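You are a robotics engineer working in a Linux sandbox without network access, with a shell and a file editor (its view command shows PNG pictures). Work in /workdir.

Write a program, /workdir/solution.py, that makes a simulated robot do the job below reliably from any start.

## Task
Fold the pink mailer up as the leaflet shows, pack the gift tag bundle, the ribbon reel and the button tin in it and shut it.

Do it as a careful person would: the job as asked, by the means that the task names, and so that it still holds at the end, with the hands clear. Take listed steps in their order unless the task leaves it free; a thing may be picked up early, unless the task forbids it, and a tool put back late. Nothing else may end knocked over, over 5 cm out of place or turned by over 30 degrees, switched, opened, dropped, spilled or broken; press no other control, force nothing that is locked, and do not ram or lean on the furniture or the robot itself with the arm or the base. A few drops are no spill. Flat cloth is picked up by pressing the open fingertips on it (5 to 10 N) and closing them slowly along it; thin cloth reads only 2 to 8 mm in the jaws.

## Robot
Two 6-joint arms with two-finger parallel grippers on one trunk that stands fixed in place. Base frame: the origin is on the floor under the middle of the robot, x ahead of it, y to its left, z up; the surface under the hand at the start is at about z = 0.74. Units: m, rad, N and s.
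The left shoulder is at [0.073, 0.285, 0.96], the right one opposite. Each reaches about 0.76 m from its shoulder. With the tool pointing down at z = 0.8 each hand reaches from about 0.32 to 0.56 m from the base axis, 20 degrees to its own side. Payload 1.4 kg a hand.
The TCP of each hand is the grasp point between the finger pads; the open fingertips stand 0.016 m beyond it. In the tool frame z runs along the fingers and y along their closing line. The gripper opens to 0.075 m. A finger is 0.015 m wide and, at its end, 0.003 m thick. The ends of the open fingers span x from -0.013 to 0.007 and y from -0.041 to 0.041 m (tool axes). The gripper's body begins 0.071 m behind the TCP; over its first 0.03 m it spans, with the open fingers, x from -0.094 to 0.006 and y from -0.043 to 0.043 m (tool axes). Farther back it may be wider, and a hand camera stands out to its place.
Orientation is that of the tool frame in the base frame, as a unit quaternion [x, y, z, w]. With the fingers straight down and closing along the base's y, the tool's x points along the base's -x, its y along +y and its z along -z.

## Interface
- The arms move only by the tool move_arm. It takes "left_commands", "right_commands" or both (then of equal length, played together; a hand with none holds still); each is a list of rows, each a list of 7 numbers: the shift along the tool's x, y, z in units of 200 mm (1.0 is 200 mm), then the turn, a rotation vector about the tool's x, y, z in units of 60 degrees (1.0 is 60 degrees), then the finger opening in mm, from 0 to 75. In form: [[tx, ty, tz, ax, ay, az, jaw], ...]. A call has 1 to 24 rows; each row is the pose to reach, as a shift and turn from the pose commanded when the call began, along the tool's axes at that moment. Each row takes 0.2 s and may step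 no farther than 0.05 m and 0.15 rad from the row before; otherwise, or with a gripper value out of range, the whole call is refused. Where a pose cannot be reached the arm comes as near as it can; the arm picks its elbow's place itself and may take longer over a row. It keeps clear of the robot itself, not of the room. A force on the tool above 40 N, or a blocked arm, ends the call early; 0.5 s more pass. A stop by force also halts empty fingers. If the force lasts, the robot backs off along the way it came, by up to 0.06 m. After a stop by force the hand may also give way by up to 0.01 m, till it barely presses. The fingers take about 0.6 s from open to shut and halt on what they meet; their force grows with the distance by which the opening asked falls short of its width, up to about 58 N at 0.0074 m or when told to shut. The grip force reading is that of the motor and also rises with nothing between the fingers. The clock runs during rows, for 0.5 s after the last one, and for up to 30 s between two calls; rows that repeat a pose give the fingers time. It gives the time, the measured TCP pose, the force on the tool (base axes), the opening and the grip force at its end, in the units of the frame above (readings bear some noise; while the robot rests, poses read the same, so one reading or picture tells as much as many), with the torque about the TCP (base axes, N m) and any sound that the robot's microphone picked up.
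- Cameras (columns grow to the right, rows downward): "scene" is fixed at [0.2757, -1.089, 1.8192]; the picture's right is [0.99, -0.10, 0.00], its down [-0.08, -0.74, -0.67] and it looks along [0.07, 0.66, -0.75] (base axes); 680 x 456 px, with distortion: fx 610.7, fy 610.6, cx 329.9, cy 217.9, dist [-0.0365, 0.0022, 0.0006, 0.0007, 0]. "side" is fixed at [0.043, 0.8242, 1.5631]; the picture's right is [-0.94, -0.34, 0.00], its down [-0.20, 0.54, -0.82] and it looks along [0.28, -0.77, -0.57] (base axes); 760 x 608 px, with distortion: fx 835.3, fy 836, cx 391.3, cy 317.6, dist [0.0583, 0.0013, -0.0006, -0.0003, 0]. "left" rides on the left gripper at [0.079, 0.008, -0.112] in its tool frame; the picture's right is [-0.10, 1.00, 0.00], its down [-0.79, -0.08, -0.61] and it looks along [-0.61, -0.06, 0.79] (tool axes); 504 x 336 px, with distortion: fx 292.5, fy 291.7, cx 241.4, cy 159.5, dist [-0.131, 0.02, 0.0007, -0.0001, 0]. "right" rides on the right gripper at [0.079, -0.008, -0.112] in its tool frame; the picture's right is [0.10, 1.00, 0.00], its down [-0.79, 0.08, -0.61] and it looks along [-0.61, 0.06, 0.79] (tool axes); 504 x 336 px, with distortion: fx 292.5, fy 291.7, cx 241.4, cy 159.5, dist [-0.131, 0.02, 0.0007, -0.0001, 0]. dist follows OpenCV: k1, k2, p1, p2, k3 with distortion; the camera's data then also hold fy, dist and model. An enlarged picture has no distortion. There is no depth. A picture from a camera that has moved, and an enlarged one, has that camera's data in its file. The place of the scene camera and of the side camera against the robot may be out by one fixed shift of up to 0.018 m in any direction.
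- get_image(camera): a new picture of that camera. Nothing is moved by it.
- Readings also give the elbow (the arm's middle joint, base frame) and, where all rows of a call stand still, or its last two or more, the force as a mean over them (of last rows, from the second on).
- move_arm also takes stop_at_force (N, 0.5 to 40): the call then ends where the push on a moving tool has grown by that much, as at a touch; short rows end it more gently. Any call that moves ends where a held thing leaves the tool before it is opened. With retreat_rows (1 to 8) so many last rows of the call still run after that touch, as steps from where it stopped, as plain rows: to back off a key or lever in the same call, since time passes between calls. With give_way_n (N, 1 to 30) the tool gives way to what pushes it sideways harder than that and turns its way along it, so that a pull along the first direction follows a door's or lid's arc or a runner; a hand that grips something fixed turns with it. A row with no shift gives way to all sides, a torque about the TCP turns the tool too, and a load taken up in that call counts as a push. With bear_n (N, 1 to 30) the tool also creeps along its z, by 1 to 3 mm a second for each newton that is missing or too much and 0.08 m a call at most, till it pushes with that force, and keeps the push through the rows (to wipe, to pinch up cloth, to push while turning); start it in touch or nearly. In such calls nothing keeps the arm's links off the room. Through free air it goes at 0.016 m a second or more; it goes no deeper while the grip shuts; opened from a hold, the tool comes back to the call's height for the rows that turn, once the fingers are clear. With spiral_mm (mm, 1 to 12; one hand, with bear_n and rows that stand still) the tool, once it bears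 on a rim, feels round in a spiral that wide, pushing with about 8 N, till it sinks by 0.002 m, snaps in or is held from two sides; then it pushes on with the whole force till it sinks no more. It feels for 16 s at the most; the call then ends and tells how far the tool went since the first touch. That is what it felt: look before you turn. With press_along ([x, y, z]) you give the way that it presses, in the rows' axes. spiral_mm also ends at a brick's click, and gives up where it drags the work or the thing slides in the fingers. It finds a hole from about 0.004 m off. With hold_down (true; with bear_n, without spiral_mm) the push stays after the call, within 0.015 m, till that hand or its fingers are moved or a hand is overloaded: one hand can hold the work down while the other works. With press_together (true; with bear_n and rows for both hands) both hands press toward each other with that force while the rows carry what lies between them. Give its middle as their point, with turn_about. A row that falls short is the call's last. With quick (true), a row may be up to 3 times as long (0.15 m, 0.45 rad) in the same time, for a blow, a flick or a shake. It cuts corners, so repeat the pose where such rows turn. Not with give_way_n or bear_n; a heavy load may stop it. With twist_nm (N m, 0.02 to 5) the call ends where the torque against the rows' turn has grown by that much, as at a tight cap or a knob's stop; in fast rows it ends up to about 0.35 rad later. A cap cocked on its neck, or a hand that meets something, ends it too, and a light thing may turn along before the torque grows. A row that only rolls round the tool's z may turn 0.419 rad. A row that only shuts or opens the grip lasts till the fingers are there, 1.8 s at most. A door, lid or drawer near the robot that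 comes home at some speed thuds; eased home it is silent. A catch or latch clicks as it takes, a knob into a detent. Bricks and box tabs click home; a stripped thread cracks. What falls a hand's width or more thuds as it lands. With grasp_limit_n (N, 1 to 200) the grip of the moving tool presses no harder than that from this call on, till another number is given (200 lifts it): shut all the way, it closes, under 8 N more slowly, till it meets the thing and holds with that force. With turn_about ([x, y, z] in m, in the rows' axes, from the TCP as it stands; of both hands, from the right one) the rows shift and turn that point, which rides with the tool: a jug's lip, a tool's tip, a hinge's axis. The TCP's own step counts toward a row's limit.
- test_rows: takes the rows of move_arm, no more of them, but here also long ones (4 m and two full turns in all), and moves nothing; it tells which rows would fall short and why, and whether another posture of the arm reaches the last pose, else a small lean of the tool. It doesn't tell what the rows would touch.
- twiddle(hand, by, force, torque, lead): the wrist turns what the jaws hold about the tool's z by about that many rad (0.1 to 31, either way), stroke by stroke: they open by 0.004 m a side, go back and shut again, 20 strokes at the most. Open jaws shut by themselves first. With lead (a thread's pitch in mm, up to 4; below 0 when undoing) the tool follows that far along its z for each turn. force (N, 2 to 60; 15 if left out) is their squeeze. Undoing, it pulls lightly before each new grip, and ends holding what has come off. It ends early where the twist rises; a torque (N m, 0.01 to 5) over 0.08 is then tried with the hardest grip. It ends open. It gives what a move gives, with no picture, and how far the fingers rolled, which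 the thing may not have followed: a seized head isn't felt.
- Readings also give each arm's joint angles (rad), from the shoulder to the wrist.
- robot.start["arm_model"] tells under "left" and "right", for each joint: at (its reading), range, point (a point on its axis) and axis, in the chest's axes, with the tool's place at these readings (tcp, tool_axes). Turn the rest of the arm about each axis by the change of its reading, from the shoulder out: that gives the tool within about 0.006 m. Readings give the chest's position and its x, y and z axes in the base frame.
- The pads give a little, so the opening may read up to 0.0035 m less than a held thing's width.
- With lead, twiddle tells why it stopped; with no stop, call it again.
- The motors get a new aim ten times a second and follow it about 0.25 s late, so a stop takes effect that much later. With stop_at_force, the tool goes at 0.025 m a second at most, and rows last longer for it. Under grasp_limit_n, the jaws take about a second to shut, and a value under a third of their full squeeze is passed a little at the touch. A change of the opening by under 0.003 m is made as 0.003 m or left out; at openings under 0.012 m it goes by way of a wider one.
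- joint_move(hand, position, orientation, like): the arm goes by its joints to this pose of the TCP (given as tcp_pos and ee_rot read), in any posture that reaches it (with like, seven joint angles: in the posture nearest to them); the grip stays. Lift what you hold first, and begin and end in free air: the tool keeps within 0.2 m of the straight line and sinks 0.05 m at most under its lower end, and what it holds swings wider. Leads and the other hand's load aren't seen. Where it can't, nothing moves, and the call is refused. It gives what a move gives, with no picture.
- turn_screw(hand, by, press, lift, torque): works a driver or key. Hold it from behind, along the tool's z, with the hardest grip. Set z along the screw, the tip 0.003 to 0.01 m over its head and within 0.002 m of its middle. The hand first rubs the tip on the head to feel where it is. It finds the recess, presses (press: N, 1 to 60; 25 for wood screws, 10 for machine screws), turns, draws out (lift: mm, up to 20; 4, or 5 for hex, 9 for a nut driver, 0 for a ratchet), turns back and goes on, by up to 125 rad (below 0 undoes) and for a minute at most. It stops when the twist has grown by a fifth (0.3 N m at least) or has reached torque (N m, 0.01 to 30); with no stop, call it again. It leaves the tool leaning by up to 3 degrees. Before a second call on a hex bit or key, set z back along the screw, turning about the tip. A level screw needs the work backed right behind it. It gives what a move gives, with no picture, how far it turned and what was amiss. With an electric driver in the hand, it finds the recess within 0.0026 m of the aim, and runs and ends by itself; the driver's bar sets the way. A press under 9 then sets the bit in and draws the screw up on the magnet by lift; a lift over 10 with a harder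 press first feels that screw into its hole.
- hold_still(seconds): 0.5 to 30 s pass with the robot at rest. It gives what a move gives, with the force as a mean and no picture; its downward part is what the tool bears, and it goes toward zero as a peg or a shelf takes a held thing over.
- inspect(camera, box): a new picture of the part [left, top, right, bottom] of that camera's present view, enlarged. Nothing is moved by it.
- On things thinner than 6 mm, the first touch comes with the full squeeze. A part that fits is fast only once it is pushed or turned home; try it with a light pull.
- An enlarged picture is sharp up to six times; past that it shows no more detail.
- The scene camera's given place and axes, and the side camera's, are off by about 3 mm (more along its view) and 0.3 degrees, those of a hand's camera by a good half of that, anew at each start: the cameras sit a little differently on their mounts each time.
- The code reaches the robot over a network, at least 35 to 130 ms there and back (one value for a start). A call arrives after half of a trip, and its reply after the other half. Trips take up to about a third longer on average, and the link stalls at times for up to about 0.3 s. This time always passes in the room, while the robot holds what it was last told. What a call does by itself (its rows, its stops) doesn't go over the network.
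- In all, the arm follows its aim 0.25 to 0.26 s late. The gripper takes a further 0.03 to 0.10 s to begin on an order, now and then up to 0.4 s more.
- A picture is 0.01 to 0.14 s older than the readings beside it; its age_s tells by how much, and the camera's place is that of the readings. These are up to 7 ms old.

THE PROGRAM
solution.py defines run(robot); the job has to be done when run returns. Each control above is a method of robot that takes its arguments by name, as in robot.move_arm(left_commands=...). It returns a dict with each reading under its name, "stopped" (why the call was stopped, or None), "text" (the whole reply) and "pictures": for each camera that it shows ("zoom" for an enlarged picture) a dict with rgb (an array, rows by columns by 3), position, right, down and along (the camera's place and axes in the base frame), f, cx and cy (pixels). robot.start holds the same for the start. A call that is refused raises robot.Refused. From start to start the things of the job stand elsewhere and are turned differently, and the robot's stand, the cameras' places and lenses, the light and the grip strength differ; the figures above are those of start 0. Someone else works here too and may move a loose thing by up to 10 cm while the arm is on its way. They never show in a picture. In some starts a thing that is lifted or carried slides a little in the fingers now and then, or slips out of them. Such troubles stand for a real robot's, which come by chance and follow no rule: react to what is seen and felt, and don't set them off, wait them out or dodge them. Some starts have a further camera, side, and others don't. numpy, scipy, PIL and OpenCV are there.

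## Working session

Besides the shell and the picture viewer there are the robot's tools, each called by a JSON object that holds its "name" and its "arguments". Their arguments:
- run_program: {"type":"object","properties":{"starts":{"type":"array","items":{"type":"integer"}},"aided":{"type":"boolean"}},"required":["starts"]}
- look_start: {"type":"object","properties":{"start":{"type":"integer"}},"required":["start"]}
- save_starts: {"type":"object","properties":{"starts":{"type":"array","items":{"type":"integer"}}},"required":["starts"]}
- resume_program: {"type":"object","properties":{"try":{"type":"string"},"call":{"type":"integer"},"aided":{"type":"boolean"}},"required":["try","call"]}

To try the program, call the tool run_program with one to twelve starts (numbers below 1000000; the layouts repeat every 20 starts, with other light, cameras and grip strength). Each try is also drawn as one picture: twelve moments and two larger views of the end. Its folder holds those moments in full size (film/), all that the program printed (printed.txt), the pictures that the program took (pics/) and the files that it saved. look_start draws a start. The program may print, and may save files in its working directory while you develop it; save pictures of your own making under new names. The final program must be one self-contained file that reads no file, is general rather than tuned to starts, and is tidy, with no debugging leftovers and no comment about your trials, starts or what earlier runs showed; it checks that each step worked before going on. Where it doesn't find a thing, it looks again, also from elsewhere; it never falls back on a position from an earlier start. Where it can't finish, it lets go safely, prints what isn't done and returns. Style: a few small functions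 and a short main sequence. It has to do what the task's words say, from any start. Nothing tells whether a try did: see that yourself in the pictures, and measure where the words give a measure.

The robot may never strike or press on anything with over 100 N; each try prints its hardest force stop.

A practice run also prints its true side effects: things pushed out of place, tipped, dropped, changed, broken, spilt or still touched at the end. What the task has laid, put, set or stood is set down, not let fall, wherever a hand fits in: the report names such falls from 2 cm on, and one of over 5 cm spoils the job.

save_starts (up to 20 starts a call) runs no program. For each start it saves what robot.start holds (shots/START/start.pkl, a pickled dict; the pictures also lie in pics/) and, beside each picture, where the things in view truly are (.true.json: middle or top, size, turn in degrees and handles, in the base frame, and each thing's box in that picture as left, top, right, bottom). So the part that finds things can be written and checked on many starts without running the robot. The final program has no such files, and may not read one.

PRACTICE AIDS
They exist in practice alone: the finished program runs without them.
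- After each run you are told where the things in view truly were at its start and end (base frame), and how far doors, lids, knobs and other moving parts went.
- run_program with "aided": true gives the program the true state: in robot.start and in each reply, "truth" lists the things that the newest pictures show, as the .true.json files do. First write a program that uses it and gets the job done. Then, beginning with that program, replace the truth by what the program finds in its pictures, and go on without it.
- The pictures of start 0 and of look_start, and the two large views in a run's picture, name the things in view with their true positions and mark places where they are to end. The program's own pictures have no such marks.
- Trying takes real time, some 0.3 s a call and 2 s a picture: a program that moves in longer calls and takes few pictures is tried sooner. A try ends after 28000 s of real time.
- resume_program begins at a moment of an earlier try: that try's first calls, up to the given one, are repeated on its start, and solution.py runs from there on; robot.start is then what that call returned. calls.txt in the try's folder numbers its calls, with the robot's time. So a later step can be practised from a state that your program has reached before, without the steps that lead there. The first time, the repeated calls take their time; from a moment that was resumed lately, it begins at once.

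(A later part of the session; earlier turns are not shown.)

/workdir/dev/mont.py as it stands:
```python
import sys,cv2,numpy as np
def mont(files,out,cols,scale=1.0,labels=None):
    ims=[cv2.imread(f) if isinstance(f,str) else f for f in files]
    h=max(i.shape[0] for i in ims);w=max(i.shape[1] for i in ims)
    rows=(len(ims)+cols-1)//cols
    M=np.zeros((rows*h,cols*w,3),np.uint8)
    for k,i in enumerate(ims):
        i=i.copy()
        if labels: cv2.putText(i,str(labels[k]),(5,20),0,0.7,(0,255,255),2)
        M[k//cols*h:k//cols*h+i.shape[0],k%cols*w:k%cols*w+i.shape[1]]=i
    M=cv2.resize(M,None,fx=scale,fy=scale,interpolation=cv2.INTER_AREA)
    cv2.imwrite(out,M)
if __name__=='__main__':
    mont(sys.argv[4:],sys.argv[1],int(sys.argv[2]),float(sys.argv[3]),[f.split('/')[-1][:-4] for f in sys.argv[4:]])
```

View /workdir/v/a.png

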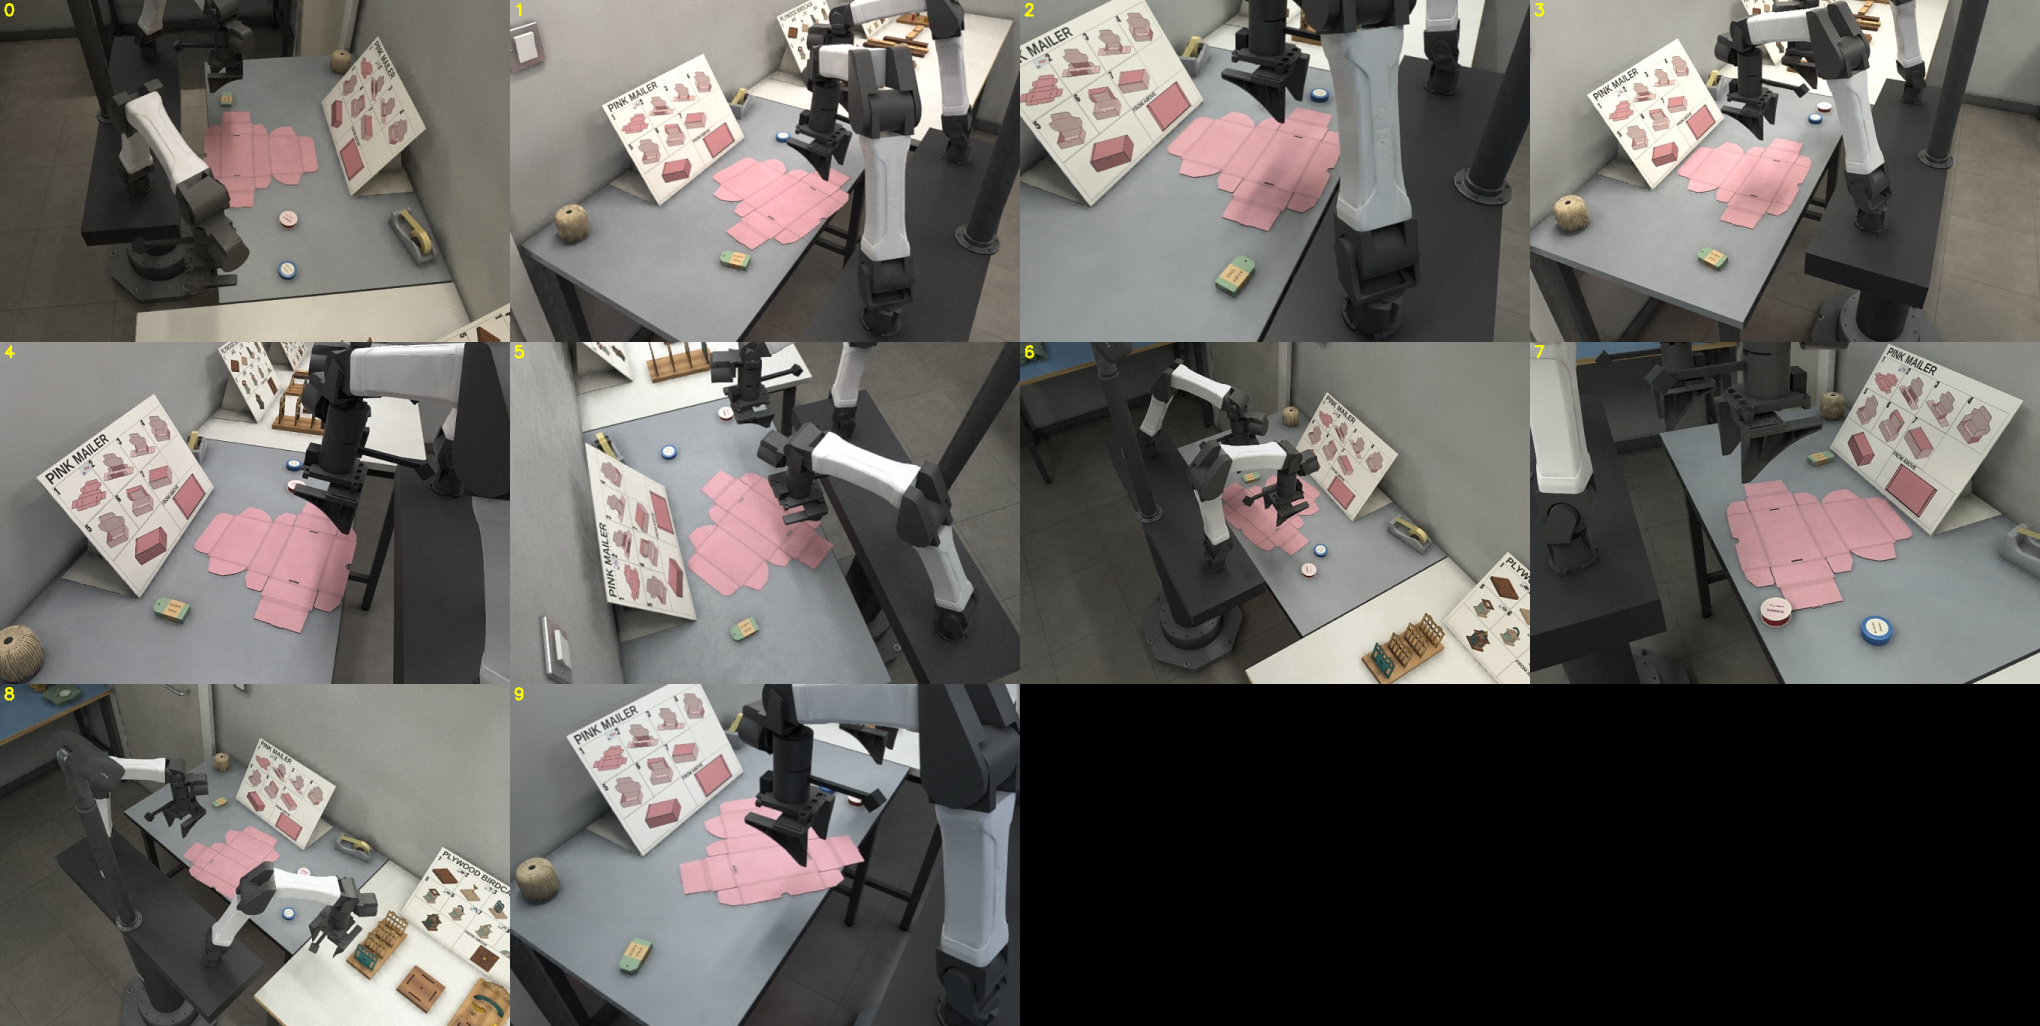

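View /workdir/v/b.png

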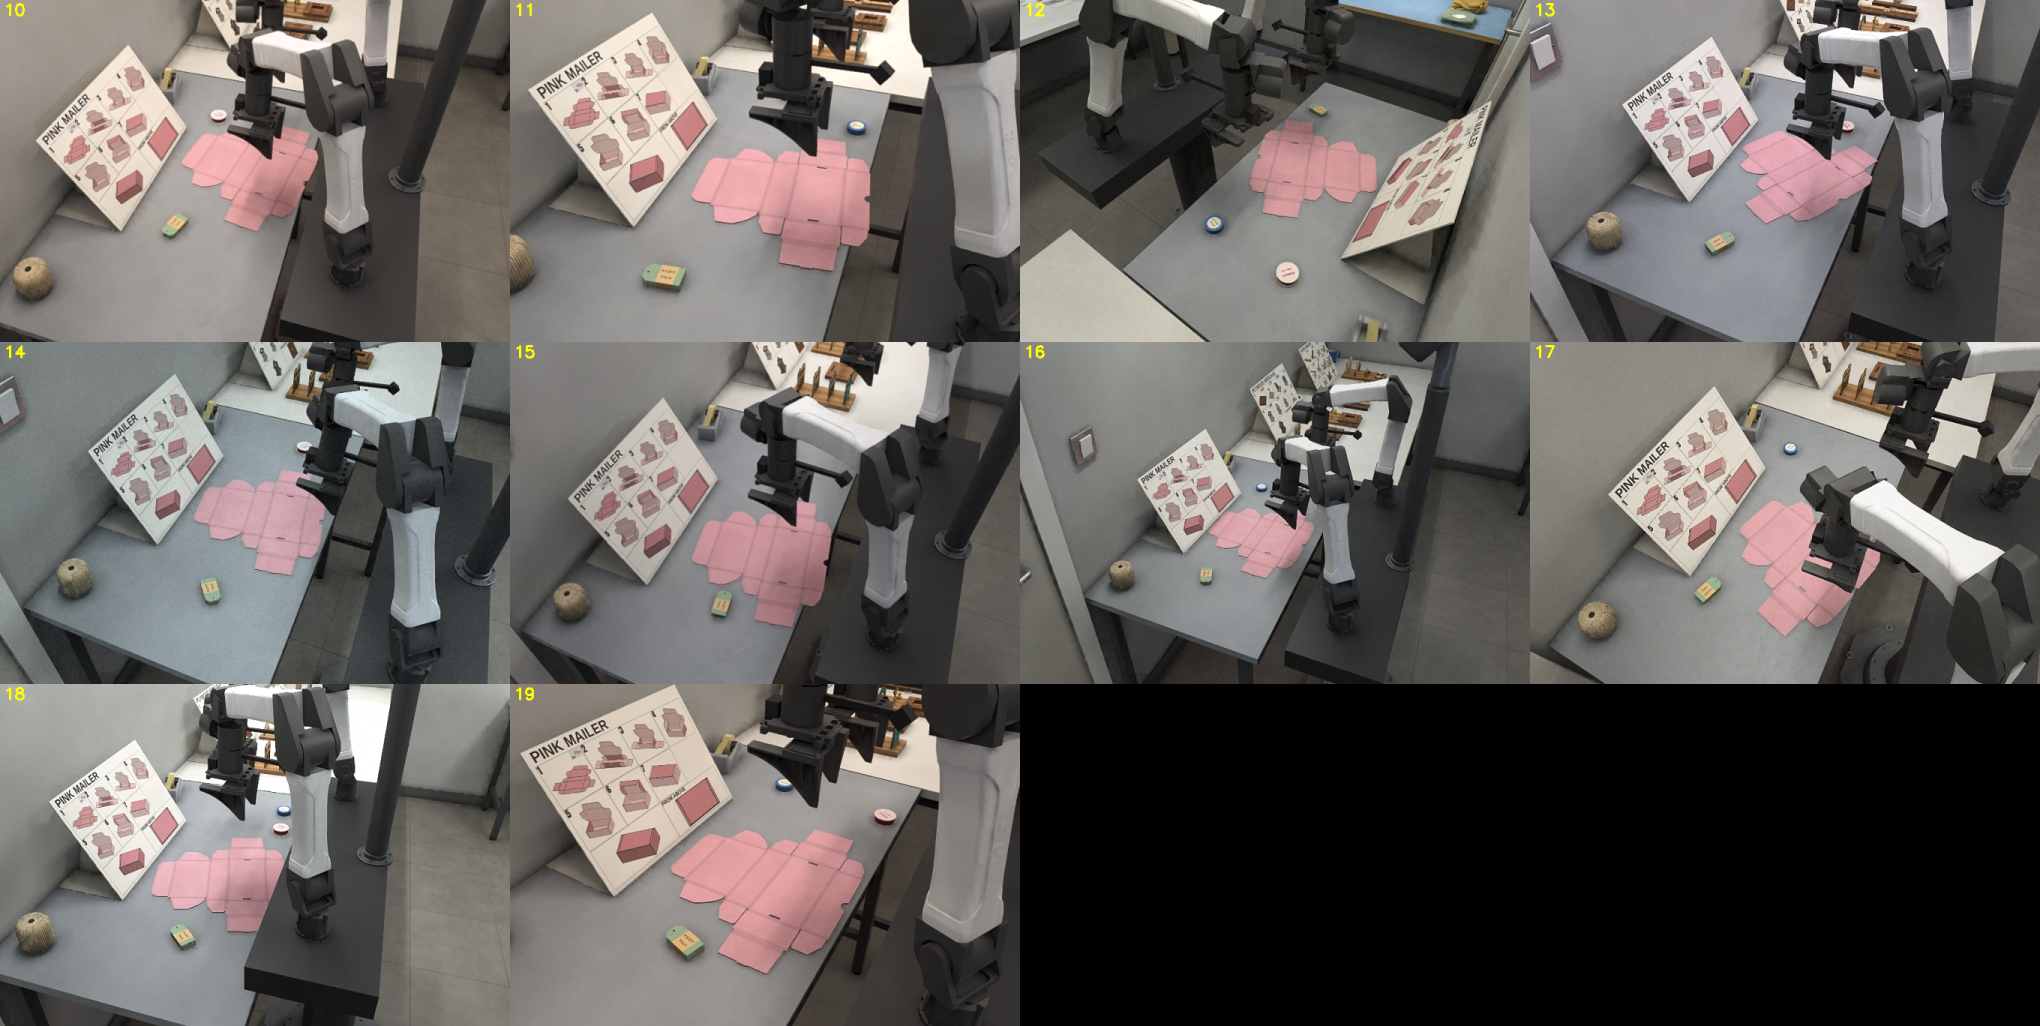

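```bash
cd /workdir; ls -R runs | head -40; head -c 1500 runs/002_start0/printed.txt; cat runs/002_start0/calls.txt; python3 dev/mont.py v/a.png 2 1 runs/002_start0/pics/00[2-5]*zoom*.png
```

```text
runs:
002_start0

runs/002_start0:
calls.txt
film
film.png
pics
printed.txt
solution.py

runs/002_start0/film:
00_0s.png
01_0s.png
02_0s.png
03_0s.png
04_0s.png
05_0s.png
06_1s.png
07_1s.png
08_1s.png
09_1s.png
10_1s.png
11_1s.png

runs/002_start0/pics:
000_left.json
000_left.png
000_right.json
000_right.png
000_scene.json
000_scene.png
000_side.json
000_side.png
001_zoom.json
001_zoom.png
002_zoom.json
002_zoom.png
003_zoom.json
003_zoom.png
['Refused', '__class__', '__delattr__', '__dict__', '__dir__', '__doc__', '__eq__', '__firstlineno__', '__format__', '__ge__', '__getattr__', '__getattribute__', '__getstate__', '__gt__', '__hash__', '__init__', '__init_subclass__', '__le__', '__lt__', '__module__', '__ne__', '__new__', '__reduce__', '__reduce_ex__', '__repr__', '__setattr__', '__sizeof__', '__static_attributes__', '__str__', '__subclasshook__', '__weakref__', '_answer', '_n', 'start']
1.90 times; it has an f, cx and cy of its own
{'position': array([ 0.2757, -1.089 ,  1.8192]), 'right': array([ 0.9948, -0.1017,  0.    ]), 'down': array([-0.0759, -0.7425, -0.6655]), 'along': array([ 0.0677,  0.6621, -0.7464]), 'f': 1542.2, 'cx': 289.1, 'cy': 247.8, 'age_s': 0.107} (455, 680, 3)
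[{'name': 'pink mailer', 'centre': [0.334, -0.105, 0.741], 'size': [0.186, 0.103, 0.003], 'yaw': -94.0, 'tilt': 0, 'foot_top_z': [0.74, 0.743]}, {'name': 'gift tag bundle', 'centre': [0.321, 0.162, 0.748], 'size': [0.067, 0.037, 0.016], 'yaw': -96.0, 'tilt': 0, 'foot_top_z': [0.74, 0.756]}, {'name': 'pink mailer inside', 'top': [0.338, -0.105, 0.743], 'size': [0.142, 0.076], 'yaw': -94.0}, {'name': 'ribbon reel', 'centre': [0.456, -0.371, 0.748], 'size': [0.05, 0.05, 0.016], 'yaw': 135.0, 'tilt': 0, 'foot_top_z': [0.74, 0.756]}, {'name': 'button tin', 'centre': [0.429, -0.527, 0.748], 'size': [0.048, 0.048, 0.016], 'yaw': -59.0, 'tilt': 0, 'foot_top_z': [0.74, 0.756]}, {'name': 'pink mailer left front ear', 'centre': [0.266, 0.013, 0.71 0.1 s inspect
2 0.2 s inspect
3 0.3 s inspect
4 0.4 s inspect
5 0.5 s inspect
6 0.6 s inspect
```

View /workdir/v/a.png

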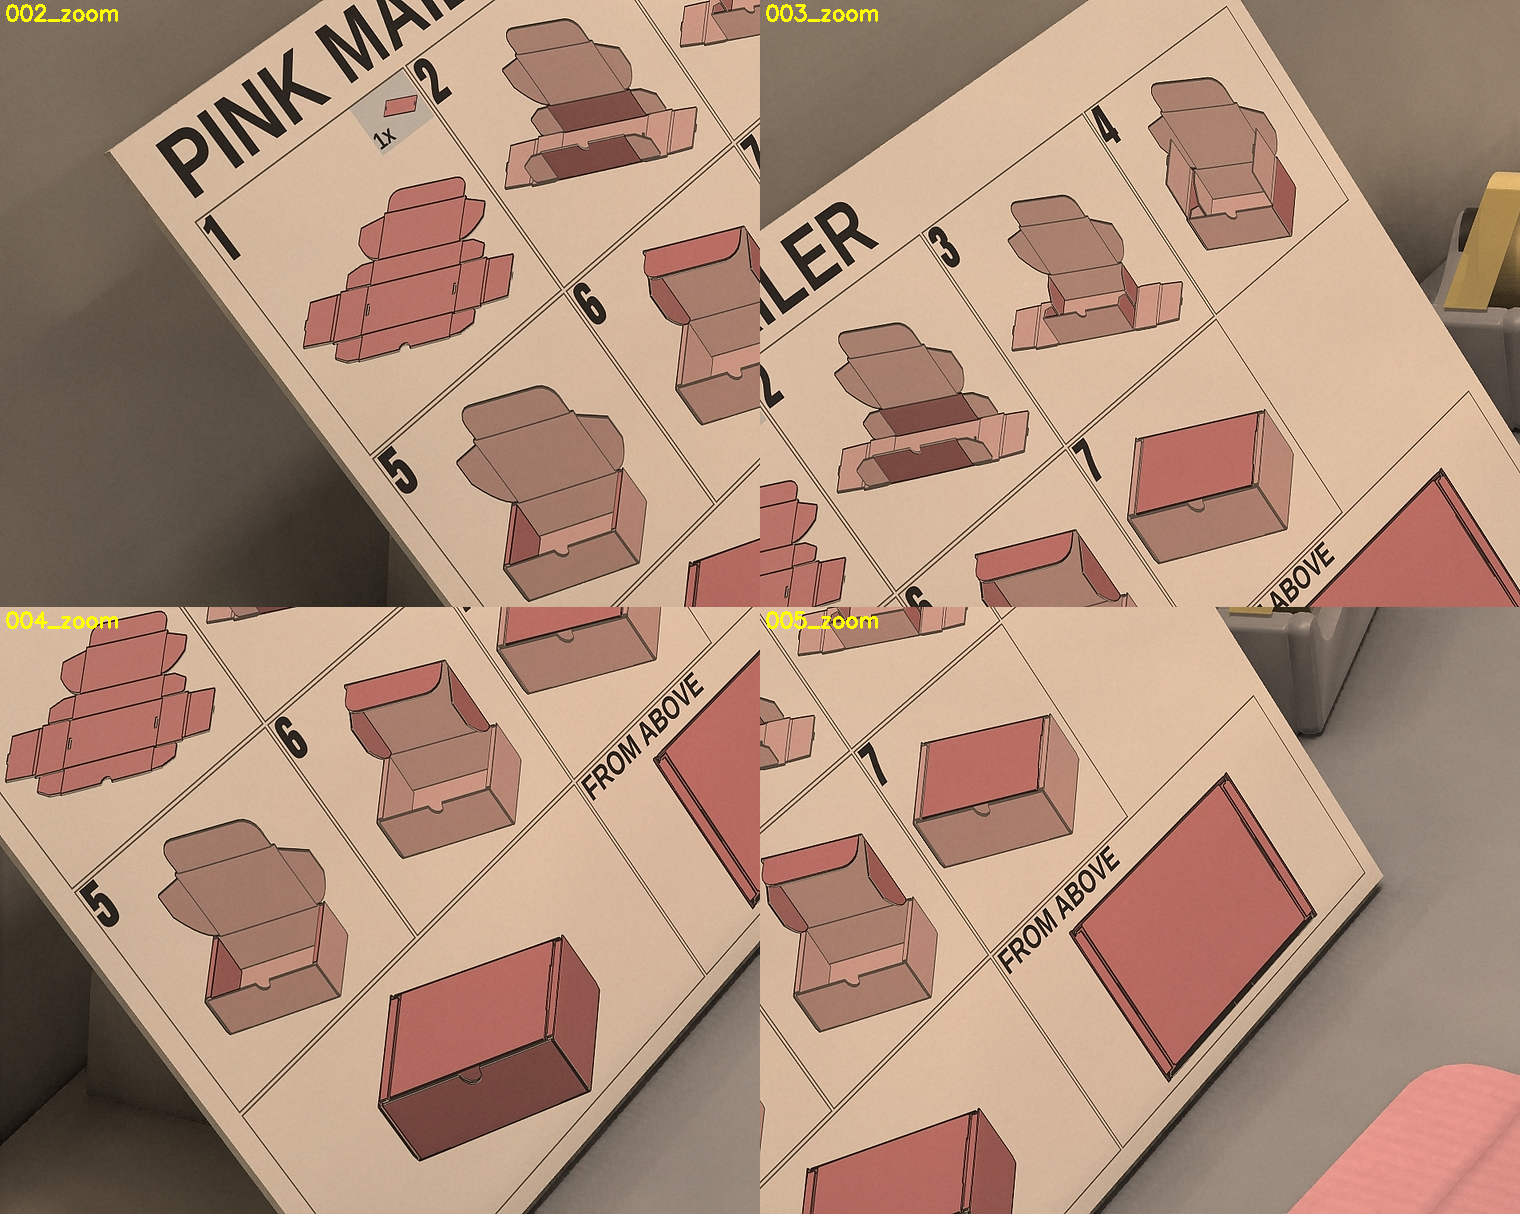

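```bash
cd /workdir; pip list 2>/dev/null | head -30
cat > solution.py <<'E'
import numpy as np, time
def run(robot):
    t=time.time()
    r=robot.move_arm(left_commands=[[0,0,0.1*k,0,0,0,75] for k in (1,2,3,4,5)])
    print(r['text']); print(r.keys(), r['pictures'].keys(), time.time()-t)
    r=robot.hold_still(seconds=1)
    print(r['text'], time.time()-t)
    r=robot.test_rows(left_commands=[[-3,0,0.1,0,0,0,75]])
    print(r['text'],r.keys())
    r=robot.inspect(camera='side',box=[310,250,510,470])
    r=robot.inspect(camera='scene',box=[250,60,370,200])
    r=robot.move_arm(left_commands=[[0,0,0,0,0,0,0]]*3)
    print(r['text'])
    r=robot.inspect(camera='side',box=[310,250,510,470])
    r=robot.inspect(camera='scene',box=[250,60,370,200])
    r=robot.move_arm(left_commands=[[0,0,0.15*k,0,0,0,0] for k in range(1,6)],stop_at_force=5)
    print(r['text'],r['stopped'])
    r=robot.get_image(camera='left')
    r=robot.inspect(camera='side',box=[310,300,510,470])
    r=robot.move_arm(left_commands=[[0,0,-0.1,0,0,0,0]])
    print(r['text'],r['stopped'])
E
```

```text
(no output)
```

{"name": "run_program", "arguments": {"starts": [0]}}

```text
start 0: the program ran to its end; ended at 12 s after 12 calls; force stops 0; side effects: none; picture: runs/003_start0/film.png
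truly, at the start (base frame, m): pink mailer middle [0.334, -0.105, 0.741], turned -94.0 degrees; gift tag bundle middle [0.321, 0.162, 0.748], turned -96.0 degrees; pink mailer inside top [0.338, -0.105, 0.743], turned -94.0 degrees; ribbon reel middle [0.456, -0.371, 0.748], turned 135.0 degrees; button tin middle [0.429, -0.527, 0.748], turned -59.0 degrees; pink mailer left front ear middle [0.266, 0.013, 0.741], turned to -0.0 degrees (shut 90.0, open 0.0); pink mailer left outer wall middle [0.343, 0.015, 0.741], turned to -0.0 degrees (shut 90.0, open 0.0); pink mailer left wall top middle [0.345, 0.044, 0.741], turned to -0.0 degrees (shut 90.0, open 0.0); pink mailer left inner wall middle [0.347, 0.073, 0.741], turned to 0.0 degrees (shut 90.0, open 0.0); pink mailer front wall middle [0.256, -0.099, 0.741], turned to 0.0 degrees (shut 90.0, open 0.0); pink mailer left back ear middle [0.419, 0.001, 0.741], turned to 0.0 degrees (shut 90.0, open 0.0); pink mailer back wall middle [0.412, -0.111, 0.741], turned to -0.0 degrees (shut 90.0, open 0.0); cage door middle [0.383, -0.793, 0.8], turned -90.0 degrees; pink mailer left lid wing middle [0.496, -0.016, 0.741], turned to 0.0 degrees (shut 90.0, open 0.0); pink mailer right front ear middle [0.249, -0.211, 0.741], turned to -0.0 degrees (shut 90.0, open 0.0); pink mailer right outer wall middle [0.325, -0.225, 0.741], turned to -0.0 degrees (shut 90.0, open 0.0)
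truly, at the end (base frame, m): pink mailer middle [0.334, -0.105, 0.742], turned -94.0 degrees; gift tag bundle middle [0.321, 0.162, 0.748], turned -96.0 degrees; pink mailer inside top [0.338, -0.105, 0.743], turned -94.0 degrees; ribbon reel middle [0.456, -0.371, 0.748], turned 135.0 degrees; button tin middle [0.429, -0.527, 0.748], turned -59.0 degrees; pink mailer left front ear middle [0.266, 0.013, 0.742], turned to -0.0 degrees (shut 90.0, open 0.0); pink mailer left outer wall middle [0.343, 0.015, 0.742], turned to 0.0 degrees (shut 90.0, open 0.0); pink mailer left wall top middle [0.345, 0.044, 0.742], turned to -0.0 degrees (shut 90.0, open 0.0); pink mailer left inner wall middle [0.347, 0.073, 0.742], turned to -0.0 degrees (shut 90.0, open 0.0); pink mailer front wall middle [0.256, -0.099, 0.742], turned to 0.0 degrees (shut 90.0, open 0.0); pink mailer left back ear middle [0.419, 0.001, 0.742], turned to 0.0 degrees (shut 90.0, open 0.0); pink mailer back wall middle [0.412, -0.111, 0.742], turned to -0.0 degrees (shut 90.0, open 0.0); pink mailer left lid wing middle [0.496, -0.016, 0.742], turned to 0.0 degrees (shut 90.0, open 0.0); pink mailer right front ear middle [0.249, -0.211, 0.742], turned to -0.0 degrees (shut 90.0, open 0.0); pink mailer right outer wall middle [0.325, -0.225, 0.742], turned to 0.0 degrees (shut 90.0, open 0.0); pink mailer lid middle [0.488, -0.117, 0.742], turned to -0.0 degrees (shut 90.0, open 0.0)
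truly, parts that move: pink mailer left front ear turns from 90 (shut) to 0 (open) degrees: -0 at the start, -0 to -0 on the way, -0 at the end; pink mailer left outer wall turns from 90 (shut) to 0 (open) degrees: -0 at the start, -0 to -0 on the way, 0 at the end; pink mailer left wall top turns from 90 (shut) to 0 (open) degrees: -0 at the start, -0 to -0 on the way, -0 at the end; pink mailer left inner wall turns from 90 (shut) to 0 (open) degrees: 0 at the start, 0 to 0 on the way, -0 at the end; pink mailer front wall turns from 90 (shut) to 0 (open) degrees: 0 at the start, 0 to 0 on the way, 0 at the end; pink mailer left back ear turns from 90 (shut) to 0 (open) degrees: 0 at the start, 0 to 0 on the way, 0 at the end; pink mailer back wall turns from 90 (shut) to 0 (open) degrees: -0 at the start, -0 to -0 on the way, -0 at the end; pink mailer left lid wing turns from 90 (shut) to 0 (open) degrees: 0 at the start, 0 to 0 on the way, 0 at the end
941, 1.59, 0.838]
left_elbow: [0.158, 0.1889, 1.191]
right_tcp_pos: [0.2051, -0.6186, 0.9492]
right_ee_rot: [0.007, 1.0, -0.011, 0.006]
right_contact_force: [-0.2, 0.4, -0.1]
right_mean force: [-0.07, -0.32, -0.06]
right_wrist_torque: [-0.04, 0.0, -0.01]
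right_finger_gap: 0.075
right_gripper_force: 0.1
right_joint angles: [-1.035, 0.361, 0.0, 1.517, 1.239, 1.573, -1.021]
right_elbow: [0.118, -0.398, 1.2071]
left joints allow a turn about the tool's z of: [2.967, -1.222]
chest position: [0.0, -0.0002, 0.96]
chest axes: [[1.0, 0.0, 0.0], [0.0, 1.0, 0.0], [0.0, 0.0, 1.0]]
clock: 10.7
left_tcp_pos: [0.2802, 0.0052, 0.7626]
left_ee_rot: [0.004, 1.0, -0.007, 0.018]
left_contact_force: [-0.4, 0.6, 1.5]
left_wrist_torque: [-0.03, -0.07, 0.01]
left_finger_gap: 0.0
left_gripper_force: 40.7
left_joint angles: [0.848, 0.702, 0.0, 1.784, 0.621, 1.588, 0.84]
left_elbow: [0.1859, 0.157, 1.162]
right_tcp_pos: [0.2051, -0.6186, 0.9491]
right_ee_rot: [0.007, 1.0, -0.011, 0.006]
right_contact_force: [-0.6, 0.0, 0.5]
right_wrist_torque: [0.02, 0.02, 0.02]
right_finger_gap: 0.075
right_gripper_force: 0.1
right_joint angles: [-1.035, 0.361, 0.0, 1.517, 1.239, 1.573, -1.021]
right_elbow: [0.118, -0.398, 1.2071]
left joints allow a turn about the tool's z of: [2.967, -1.222]
chest position: [0.0, -0.0002, 0.96]
chest axes: [[1.0, 0.0, 0.0], [0.0, 1.0, 0.0], [0.0, 0.0, 1.0]]
stopped in row 4 (left hand): the force on the tool changed by as much as was asked; the commanded pose now lies on the row's line, as far along as the tool got stopped in row 4 (left hand): the force on the tool changed by as much as was asked; the commanded pose now lies on the row's line, as far along as the tool got
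clock: 11.6
left_tcp_pos: [0.2771, 0.0089, 0.767]
left_ee_rot: [0.005, 1.0, -0.001, 0.013]
left_contact_force: [2.1, -2.1, -2.8]
left_wrist_torque: [-0.08, -0.06, -0.02]
left_finger_gap: 0.0
left_gripper_force: 41.2
left_joint angles: [0.848, 0.691, 0.0, 1.782, 0.651, 1.588, 0.838]
left_elbow: [0.1839, 0.1589, 1.164]
right_tcp_pos: [0.2051, -0.6186, 0.9491]
right_ee_rot: [0.007, 1.0, -0.011, 0.006]
right_contact_force: [0.2, 0.2, -0.4]
right_wrist_torque: [0.02, -0.02, 0.0]
right_finger_gap: 0.075
right_gripper_force: 0.0
right_joint angles: [-1.035, 0.361, 0.0, 1.517, 1.239, 1.573, -1.021]
right_elbow: [0.118, -0.398, 1.2071]
left joints allow a turn about the tool's z of: [2.967, -1.222]
chest position: [0.0, -0.0002, 0.96]
chest axes: [[1.0, 0.0, 0.0], [0.0, 1.0, 0.0], [0.0, 0.0, 1.0]] None
```

```bash
cd /workdir; grep -v -E "^right_|chest|elbow" runs/003_start0/printed.txt | head -50; ls runs/003_start0/pics; python3 dev/mont.py v/a.png 3 0.8 runs/003_start0/pics/*zoom*.png runs/003_start0/pics/0[01][1-9]_left.png
```

```text
clock: 1.6
left_tcp_pos: [0.2751, 0.0101, 0.863]
left_ee_rot: [0.006, 1.0, -0.001, 0.013]
left_contact_force: [-0.4, -1.1, 2.7]
left_wrist_torque: [0.04, 0.05, 0.05]
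left_finger_gap: 0.075
left_gripper_force: 0.1
left_joint angles: [0.85, 0.504, 0.0, 1.658, 0.96, 1.59, 0.838]
left joints allow a turn about the tool's z of: [2.967, -1.222]
clock: 3.3
left_tcp_pos: [0.277, 0.0079, 0.8624]
left_ee_rot: [0.006, 1.0, -0.005, 0.018]
left_contact_force: [0.3, -0.4, 2.9]
left_mean force: [-0.09, -0.77, 2.74]
left_wrist_torque: [0.07, 0.05, 0.02]
left_finger_gap: 0.075
left_gripper_force: 0.0
left_joint angles: [0.85, 0.504, 0.0, 1.658, 0.946, 1.59, 0.838]
left hand would fall short: row 1 (row 1: joint 4 at its end (1 is at the shoulder); short by 0.425 m and 0.0 rad; no clear posture reaches the last pose from here) dict_keys(['stopped', 'text', 'left hand would fall short', 'pictures'])
clock: 5.2
left_tcp_pos: [0.2765, 0.0089, 0.8607]
left_ee_rot: [0.005, 1.0, -0.005, 0.018]
left_contact_force: [0.5, -0.9, 2.7]
left_mean force: [-0.05, -1.25, 2.45]
left_wrist_torque: [0.06, 0.06, 0.03]
left_finger_gap: 0.0
left_gripper_force: 40.7
left_joint angles: [0.85, 0.504, 0.0, 1.665, 0.941, 1.59, 0.838]
left joints allow a turn about the tool's z of: [2.967, -1.222]
clock: 10.7
left_tcp_pos: [0.2802, 0.0052, 0.7626]
left_ee_rot: [0.004, 1.0, -0.007, 0.018]
left_contact_force: [-0.4, 0.6, 1.5]
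left_wrist_torque: [-0.03, -0.07, 0.01]
left_finger_gap: 0.0
left_gripper_force: 40.7
left_joint angles: [0.848, 0.702, 0.0, 1.784, 0.621, 1.588, 0.84]
left joints allow a turn about the tool's z of: [2.967, -1.222]
stopped in row 4 (left hand): the force on the tool changed by as much as was asked; the commanded pose now lies on the row's line, as far along as the tool got stopped in row 4 (left hand): the force on the tool changed by as much as was asked; the commanded pose now lies on the row's line, as far along as the tool got
clock: 11.6
left_tcp_pos: [0.2771, 0.0089, 0.767]
left_ee_rot: [0.005, 1.0, -0.001, 0.013]
left_contact_force: [2.1, -2.1, -2.8]
left_wrist_torque: [-0.08, -0.06, -0.02]
left_finger_gap: 0.0
left_gripper_force: 41.2
left_joint angles: [0.848, 0.691, 0.0, 1.782, 0.651, 1.588, 0.838]
left joints allow a turn about the tool's z of: [2.967, -1.222]
000_left.json
000_left.png
000_right.json
000_right.png
000_scene.json
000_scene.png
000_side.json
000_side.png
004_zoom.json
004_zoom.png
005_zoom.json
005_zoom.png
008_zoom.json
008_zoom.png
009_zoom.json
009_zoom.png
012_left.json
012_left.png
013_zoom.json
013_zoom.png
```

View /workdir/v/a.png

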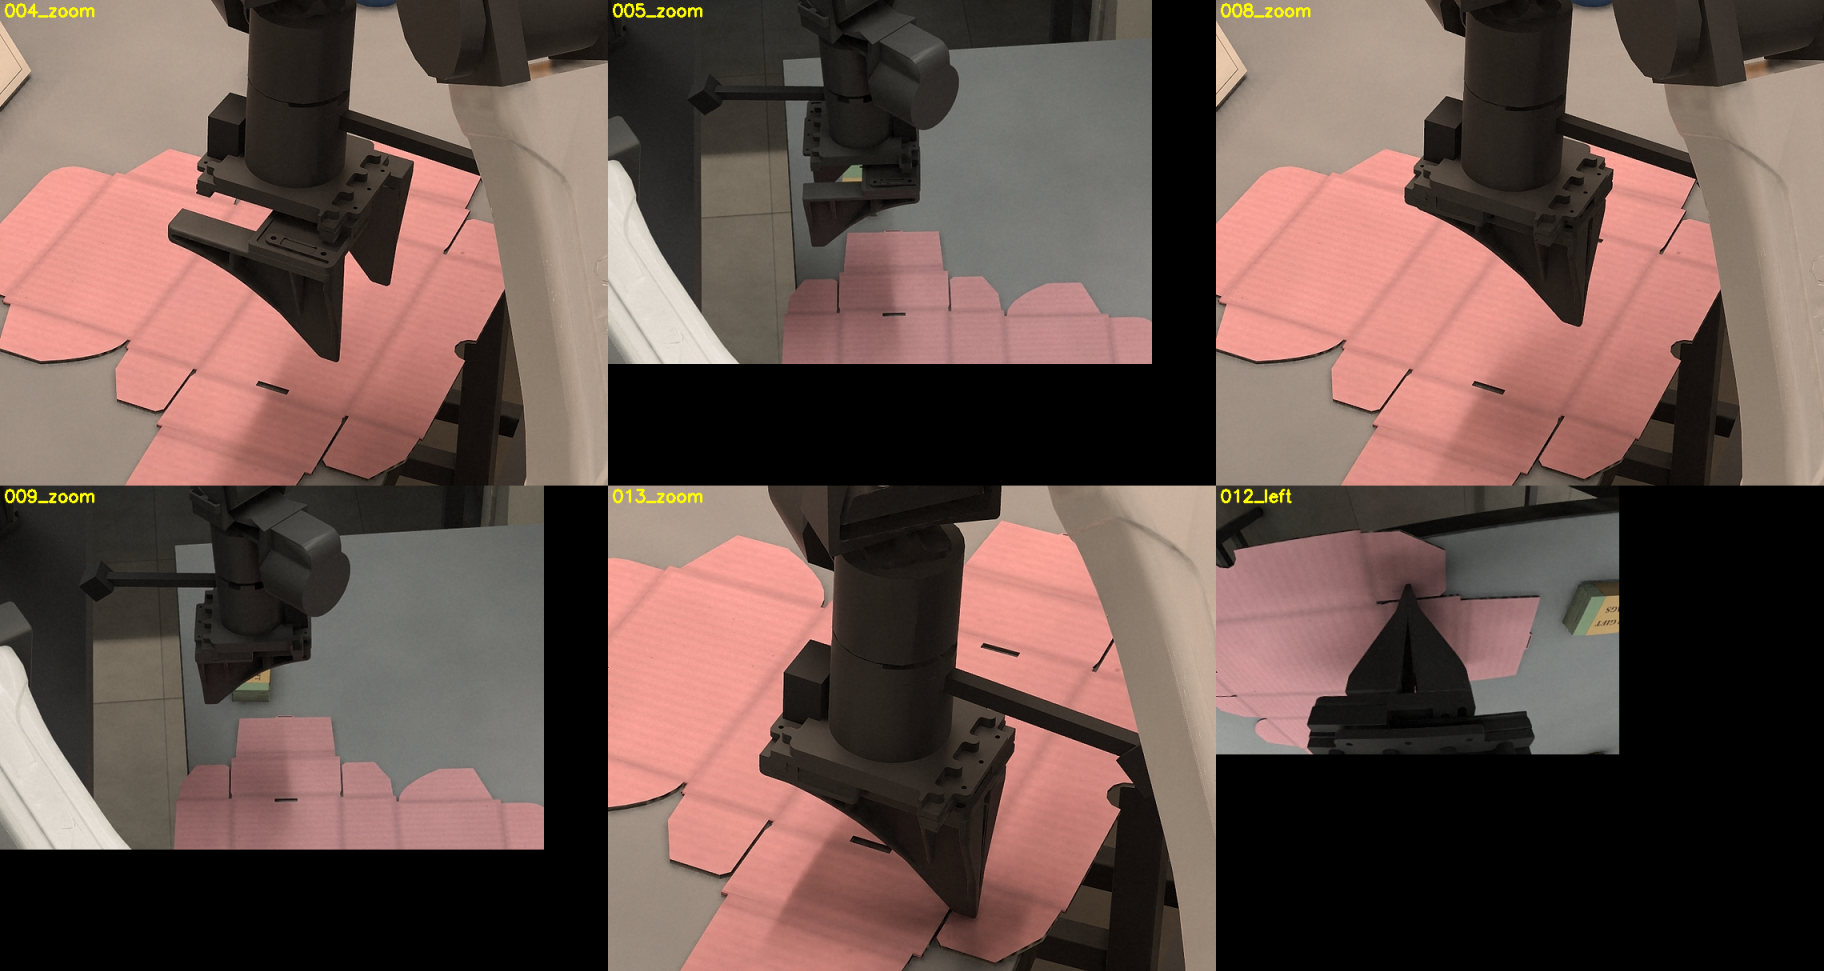

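```bash
cd /workdir; cat > dev/lib0.py <<'E'
import numpy as np, cv2, time, pickle
from scipy.spatial.transform import Rotation as Rot
def unit(v): v=np.asarray(v,float); return v/np.linalg.norm(v)
def rot(axis,deg): return Rot.from_rotvec(unit(axis)*np.radians(deg)).as_matrix()
def pose(p,R):
    T=np.eye(4);T[:3,:3]=R;T[:3,3]=p;return T
def inv(T): return pose(-T[:3,:3].T@T[:3,3],T[:3,:3].T)
def rv(R): return Rot.from_matrix(R).as_rotvec()
def app(T,p): return np.asarray(p,float)@T[:3,:3].T+T[:3,3]
DOWN=np.diag([-1.,1,-1])
def tool(z,x):
    z=unit(z);x=np.asarray(x,float);x=unit(x-z*(x@z));return np.column_stack([x,np.cross(z,x),z])
def blend(A,B,s): return pose(A[:3,3]+s*(B[:3,3]-A[:3,3]),A[:3,:3]@Rot.from_rotvec(s*rv(A[:3,:3].T@B[:3,:3])).as_matrix())
def read(r,h): return pose(r[h+'_tcp_pos'],Rot.from_quat(r[h+'_ee_rot']).as_matrix())
class Kin:
    def __init__(s,m,chest=(0,0,0.96)):
        k=[0,1,3,4,5,6]
        s.at=np.array(m['at'])[k];s.rng=np.array(m['range'])[k];s.pt=np.array(m['point'])[k]+chest;s.ax=np.array([unit(m['axis'][i]) for i in k])
        s.T0=pose(np.array(m['tcp'])+chest,Rot.from_matrix(np.array(m['tool_axes']).T).as_matrix())
    def fk(s,q,full=False):
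        T=np.eye(4);P=[];A=[]
        for i in range(6):
            P.append(app(T,s.pt[i]));A.append(T[:3,:3]@s.ax[i])
            R=cv2.Rodrigues(s.ax[i]*(q[i]-s.at[i]))[0];T=T@pose(s.pt[i]-R@s.pt[i],R)
        T=T@s.T0
        return (T,np.array(P),np.array(A)) if full else T
    def jac(s,q):
        T,P,A=s.fk(q,True);return T,np.vstack([np.cross(A,T[:3,3]-P).T,A.T])
    def ik(s,T,q=None,n=60,clip=True):
        q=s.at.copy() if q is None else np.array(q,float)
        W=np.array([1,1,1,.2,.2,.2])
        for _ in range(n):
            C,J=s.jac(q);e=np.r_[T[:3,3]-C[:3,3],cv2.Rodrigues(T[:3,:3]@C[:3,:3].T)[0].ravel()]*W
            if np.linalg.norm(e)<1e-4: break
            J=J*W[:,None];d=np.linalg.solve(J.T@J+1e-4*np.eye(6),J.T@e);q=q+d*min(1,0.4/np.abs(d).max())
            if clip:q=np.clip(q,s.rng[:,0],s.rng[:,1])
        return q,np.linalg.norm(e)
def project(c,P):
    R=np.array([c['right'],c['down'],c['along']]);X=(np.asarray(P,float)-c['position'])@R.T
    x,y=X[...,0]/X[...,2],X[...,1]/X[...,2]
    if 'dist' in c:
        k1,k2,p1,p2,k3=c['dist'];r=x*x+y*y;g=1+k1*r+k2*r*r+k3*r**3
        x,y=x*g+2*p1*x*y+p2*(r+2*x*x),y*g+p1*(r+2*y*y)+2*p2*x*y
    return np.stack([c['f']*x+c['cx'],c.get('fy',c['f'])*y+c['cy']],-1)
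class Bot:
    def __init__(s,robot):
        s.robot=robot;s.r=robot.start;s.cmd={h:read(s.r,h) for h in('left','right')};s.jaw={h:s.r[h+'_finger_gap']*1000 for h in s.cmd}
    def at(s,h): return read(s.r,h)
    def path(s,h,targets,step,turn):
        out=[];A=s.cmd[h]
        for B in targets:
            n=max(1,int(np.ceil(max(np.linalg.norm(B[:3,3]-A[:3,3])/step,np.linalg.norm(rv(A[:3,:3].T@B[:3,:3]))/turn))))
            out+=[blend(A,B,(i+1)/n) for i in range(n)];A=B
        return out
    def go(s,left=None,right=None,jl=None,jr=None,step=0.03,turn=0.13,hold=0,**kw):
        P={}
        for h,t,j in(('left',left,jl),('right',right,jr)):
            if j is not None: s.jaw[h]=j
            if t is not None or j is not None:
                t=s.cmd[h] if t is None else t
                P[h]=s.path(h,t if isinstance(t,list) else [t],step,turn)
        n=max(len(p) for p in P.values())
        for h in P: P[h]=[P[h][min(len(P[h])-1,int(np.ceil((i+1)*len(P[h])/n))-1)] for i in range(n)]+[P[h][-1]]*hold
        n+=hold
        for a in range(0,n,24):
            rows={}
            for h in P:
                I=inv(s.cmd[h]);rows[h+'_commands']=[[*map(float,(I@T)[:3,3]/0.2),*map(float,rv((I@T)[:3,:3])/np.radians(60)),float(min(75,max(0,s.jaw[h])))] for T in P[h][a:a+24]]
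            s.r=s.robot.move_arm(**rows,**kw)
            if s.r['stopped']:
                for h in P:
                    seg=[s.cmd[h]]+P[h][a:a+24];c=[blend(A,B,u) for A,B in zip(seg,seg[1:]) for u in np.linspace(0,1,21)]
                    s.cmd[h]=min(c,key=lambda T:np.linalg.norm(T[:3,3]-s.at(h)[:3,3]))
                return s.r['stopped']
            for h in P: s.cmd[h]=P[h][a:a+24][-1]
    def zoom(s,cam,P,pad=10):
        c=s.robot.start['pictures'][cam];u=project(c,P);H,W=c['rgb'].shape[:2]
        b=[max(0,u[:,0].min()-pad),max(0,u[:,1].min()-pad),min(W,u[:,0].max()+pad),min(H,u[:,1].max()+pad)]
        return s.robot.inspect(camera=cam,box=[int(v) for v in b])
E
cat > dev/mk.sh <<'E'
#!/bin/bash
cat "$@" > /workdir/solution.py
E
chmod +x dev/mk.sh
cat > dev/e1.py <<'E'
def run(robot):
    b=Bot(robot)
    m=[t for t in robot.start['truth'] if t['name']=='pink mailer'][0]
    B=pose([*m['centre'][:2],0.74],rot([0,0,1],m['yaw']+90))
    b.go(left=pose([0.2,0.55,1.0],DOWN),right=pose([0.2,-0.55,1.0],DOWN))
    out=[]
    for cam in('scene','side'):
        if cam not in robot.start['pictures']: continue
        for (u0,u1,v0,v1) in[(-.11,.26,-.21,.21),(-.11,.11,0,.21),(-.11,.11,-.21,0),(.06,.26,-.13,.13)]:
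            r=b.zoom(cam,app(B,[[u,v,0] for u in(u0,u1) for v in(v0,v1)]),2)
            out.append((cam,r['pictures']['zoom'],r['truth']))
    # hand camera tour
    for h,sg in(('left',1),('right',-1)):
        for p,R in[([-.02,0.0,.2],DOWN),([0,0.05*sg,.12],rot([0,0,1],-40*sg)@DOWN),([0,0.05*sg,.12],rot([0,0,1],-90*sg)@DOWN),([0.0,0.1*sg,.06],rot([1,0,0],-45*sg)@DOWN),([0.0,0.1*sg,.06],rot([1,0,0],-45*sg)@rot([0,0,1],-90*sg)@DOWN),([0.05,0.,.06],rot([0,1,0],-30)@DOWN),([0.0,0.,.1],rot([0,1,0],30)@DOWN),([-.02,0.0,.2],DOWN)]:
            b.go(**{h:B@pose(p,R)},hold=2)
            r=robot.get_image(camera=h)
            out.append((h,r['pictures'][h],{k:v for k,v in b.r.items() if k.startswith(h)},b.cmd[h]))
            r=robot.get_image(camera='scene'); out.append(('sc',r['pictures']['scene']))
            print(h,(b.at(h)-b.cmd[h])[:3,3].round(4),np.degrees(rv(b.at(h)[:3,:3]@b.cmd[h][:3,:3].T)).round(1),b.r[h+'_joint angles'])
        b.go(**{h:pose([0.2,0.55*sg,1.0],DOWN)})
    pickle.dump((B,out),open('e1.pkl','wb'))
E
dev/mk.sh dev/lib0.py dev/e1.py
```

```text
(no output)
```

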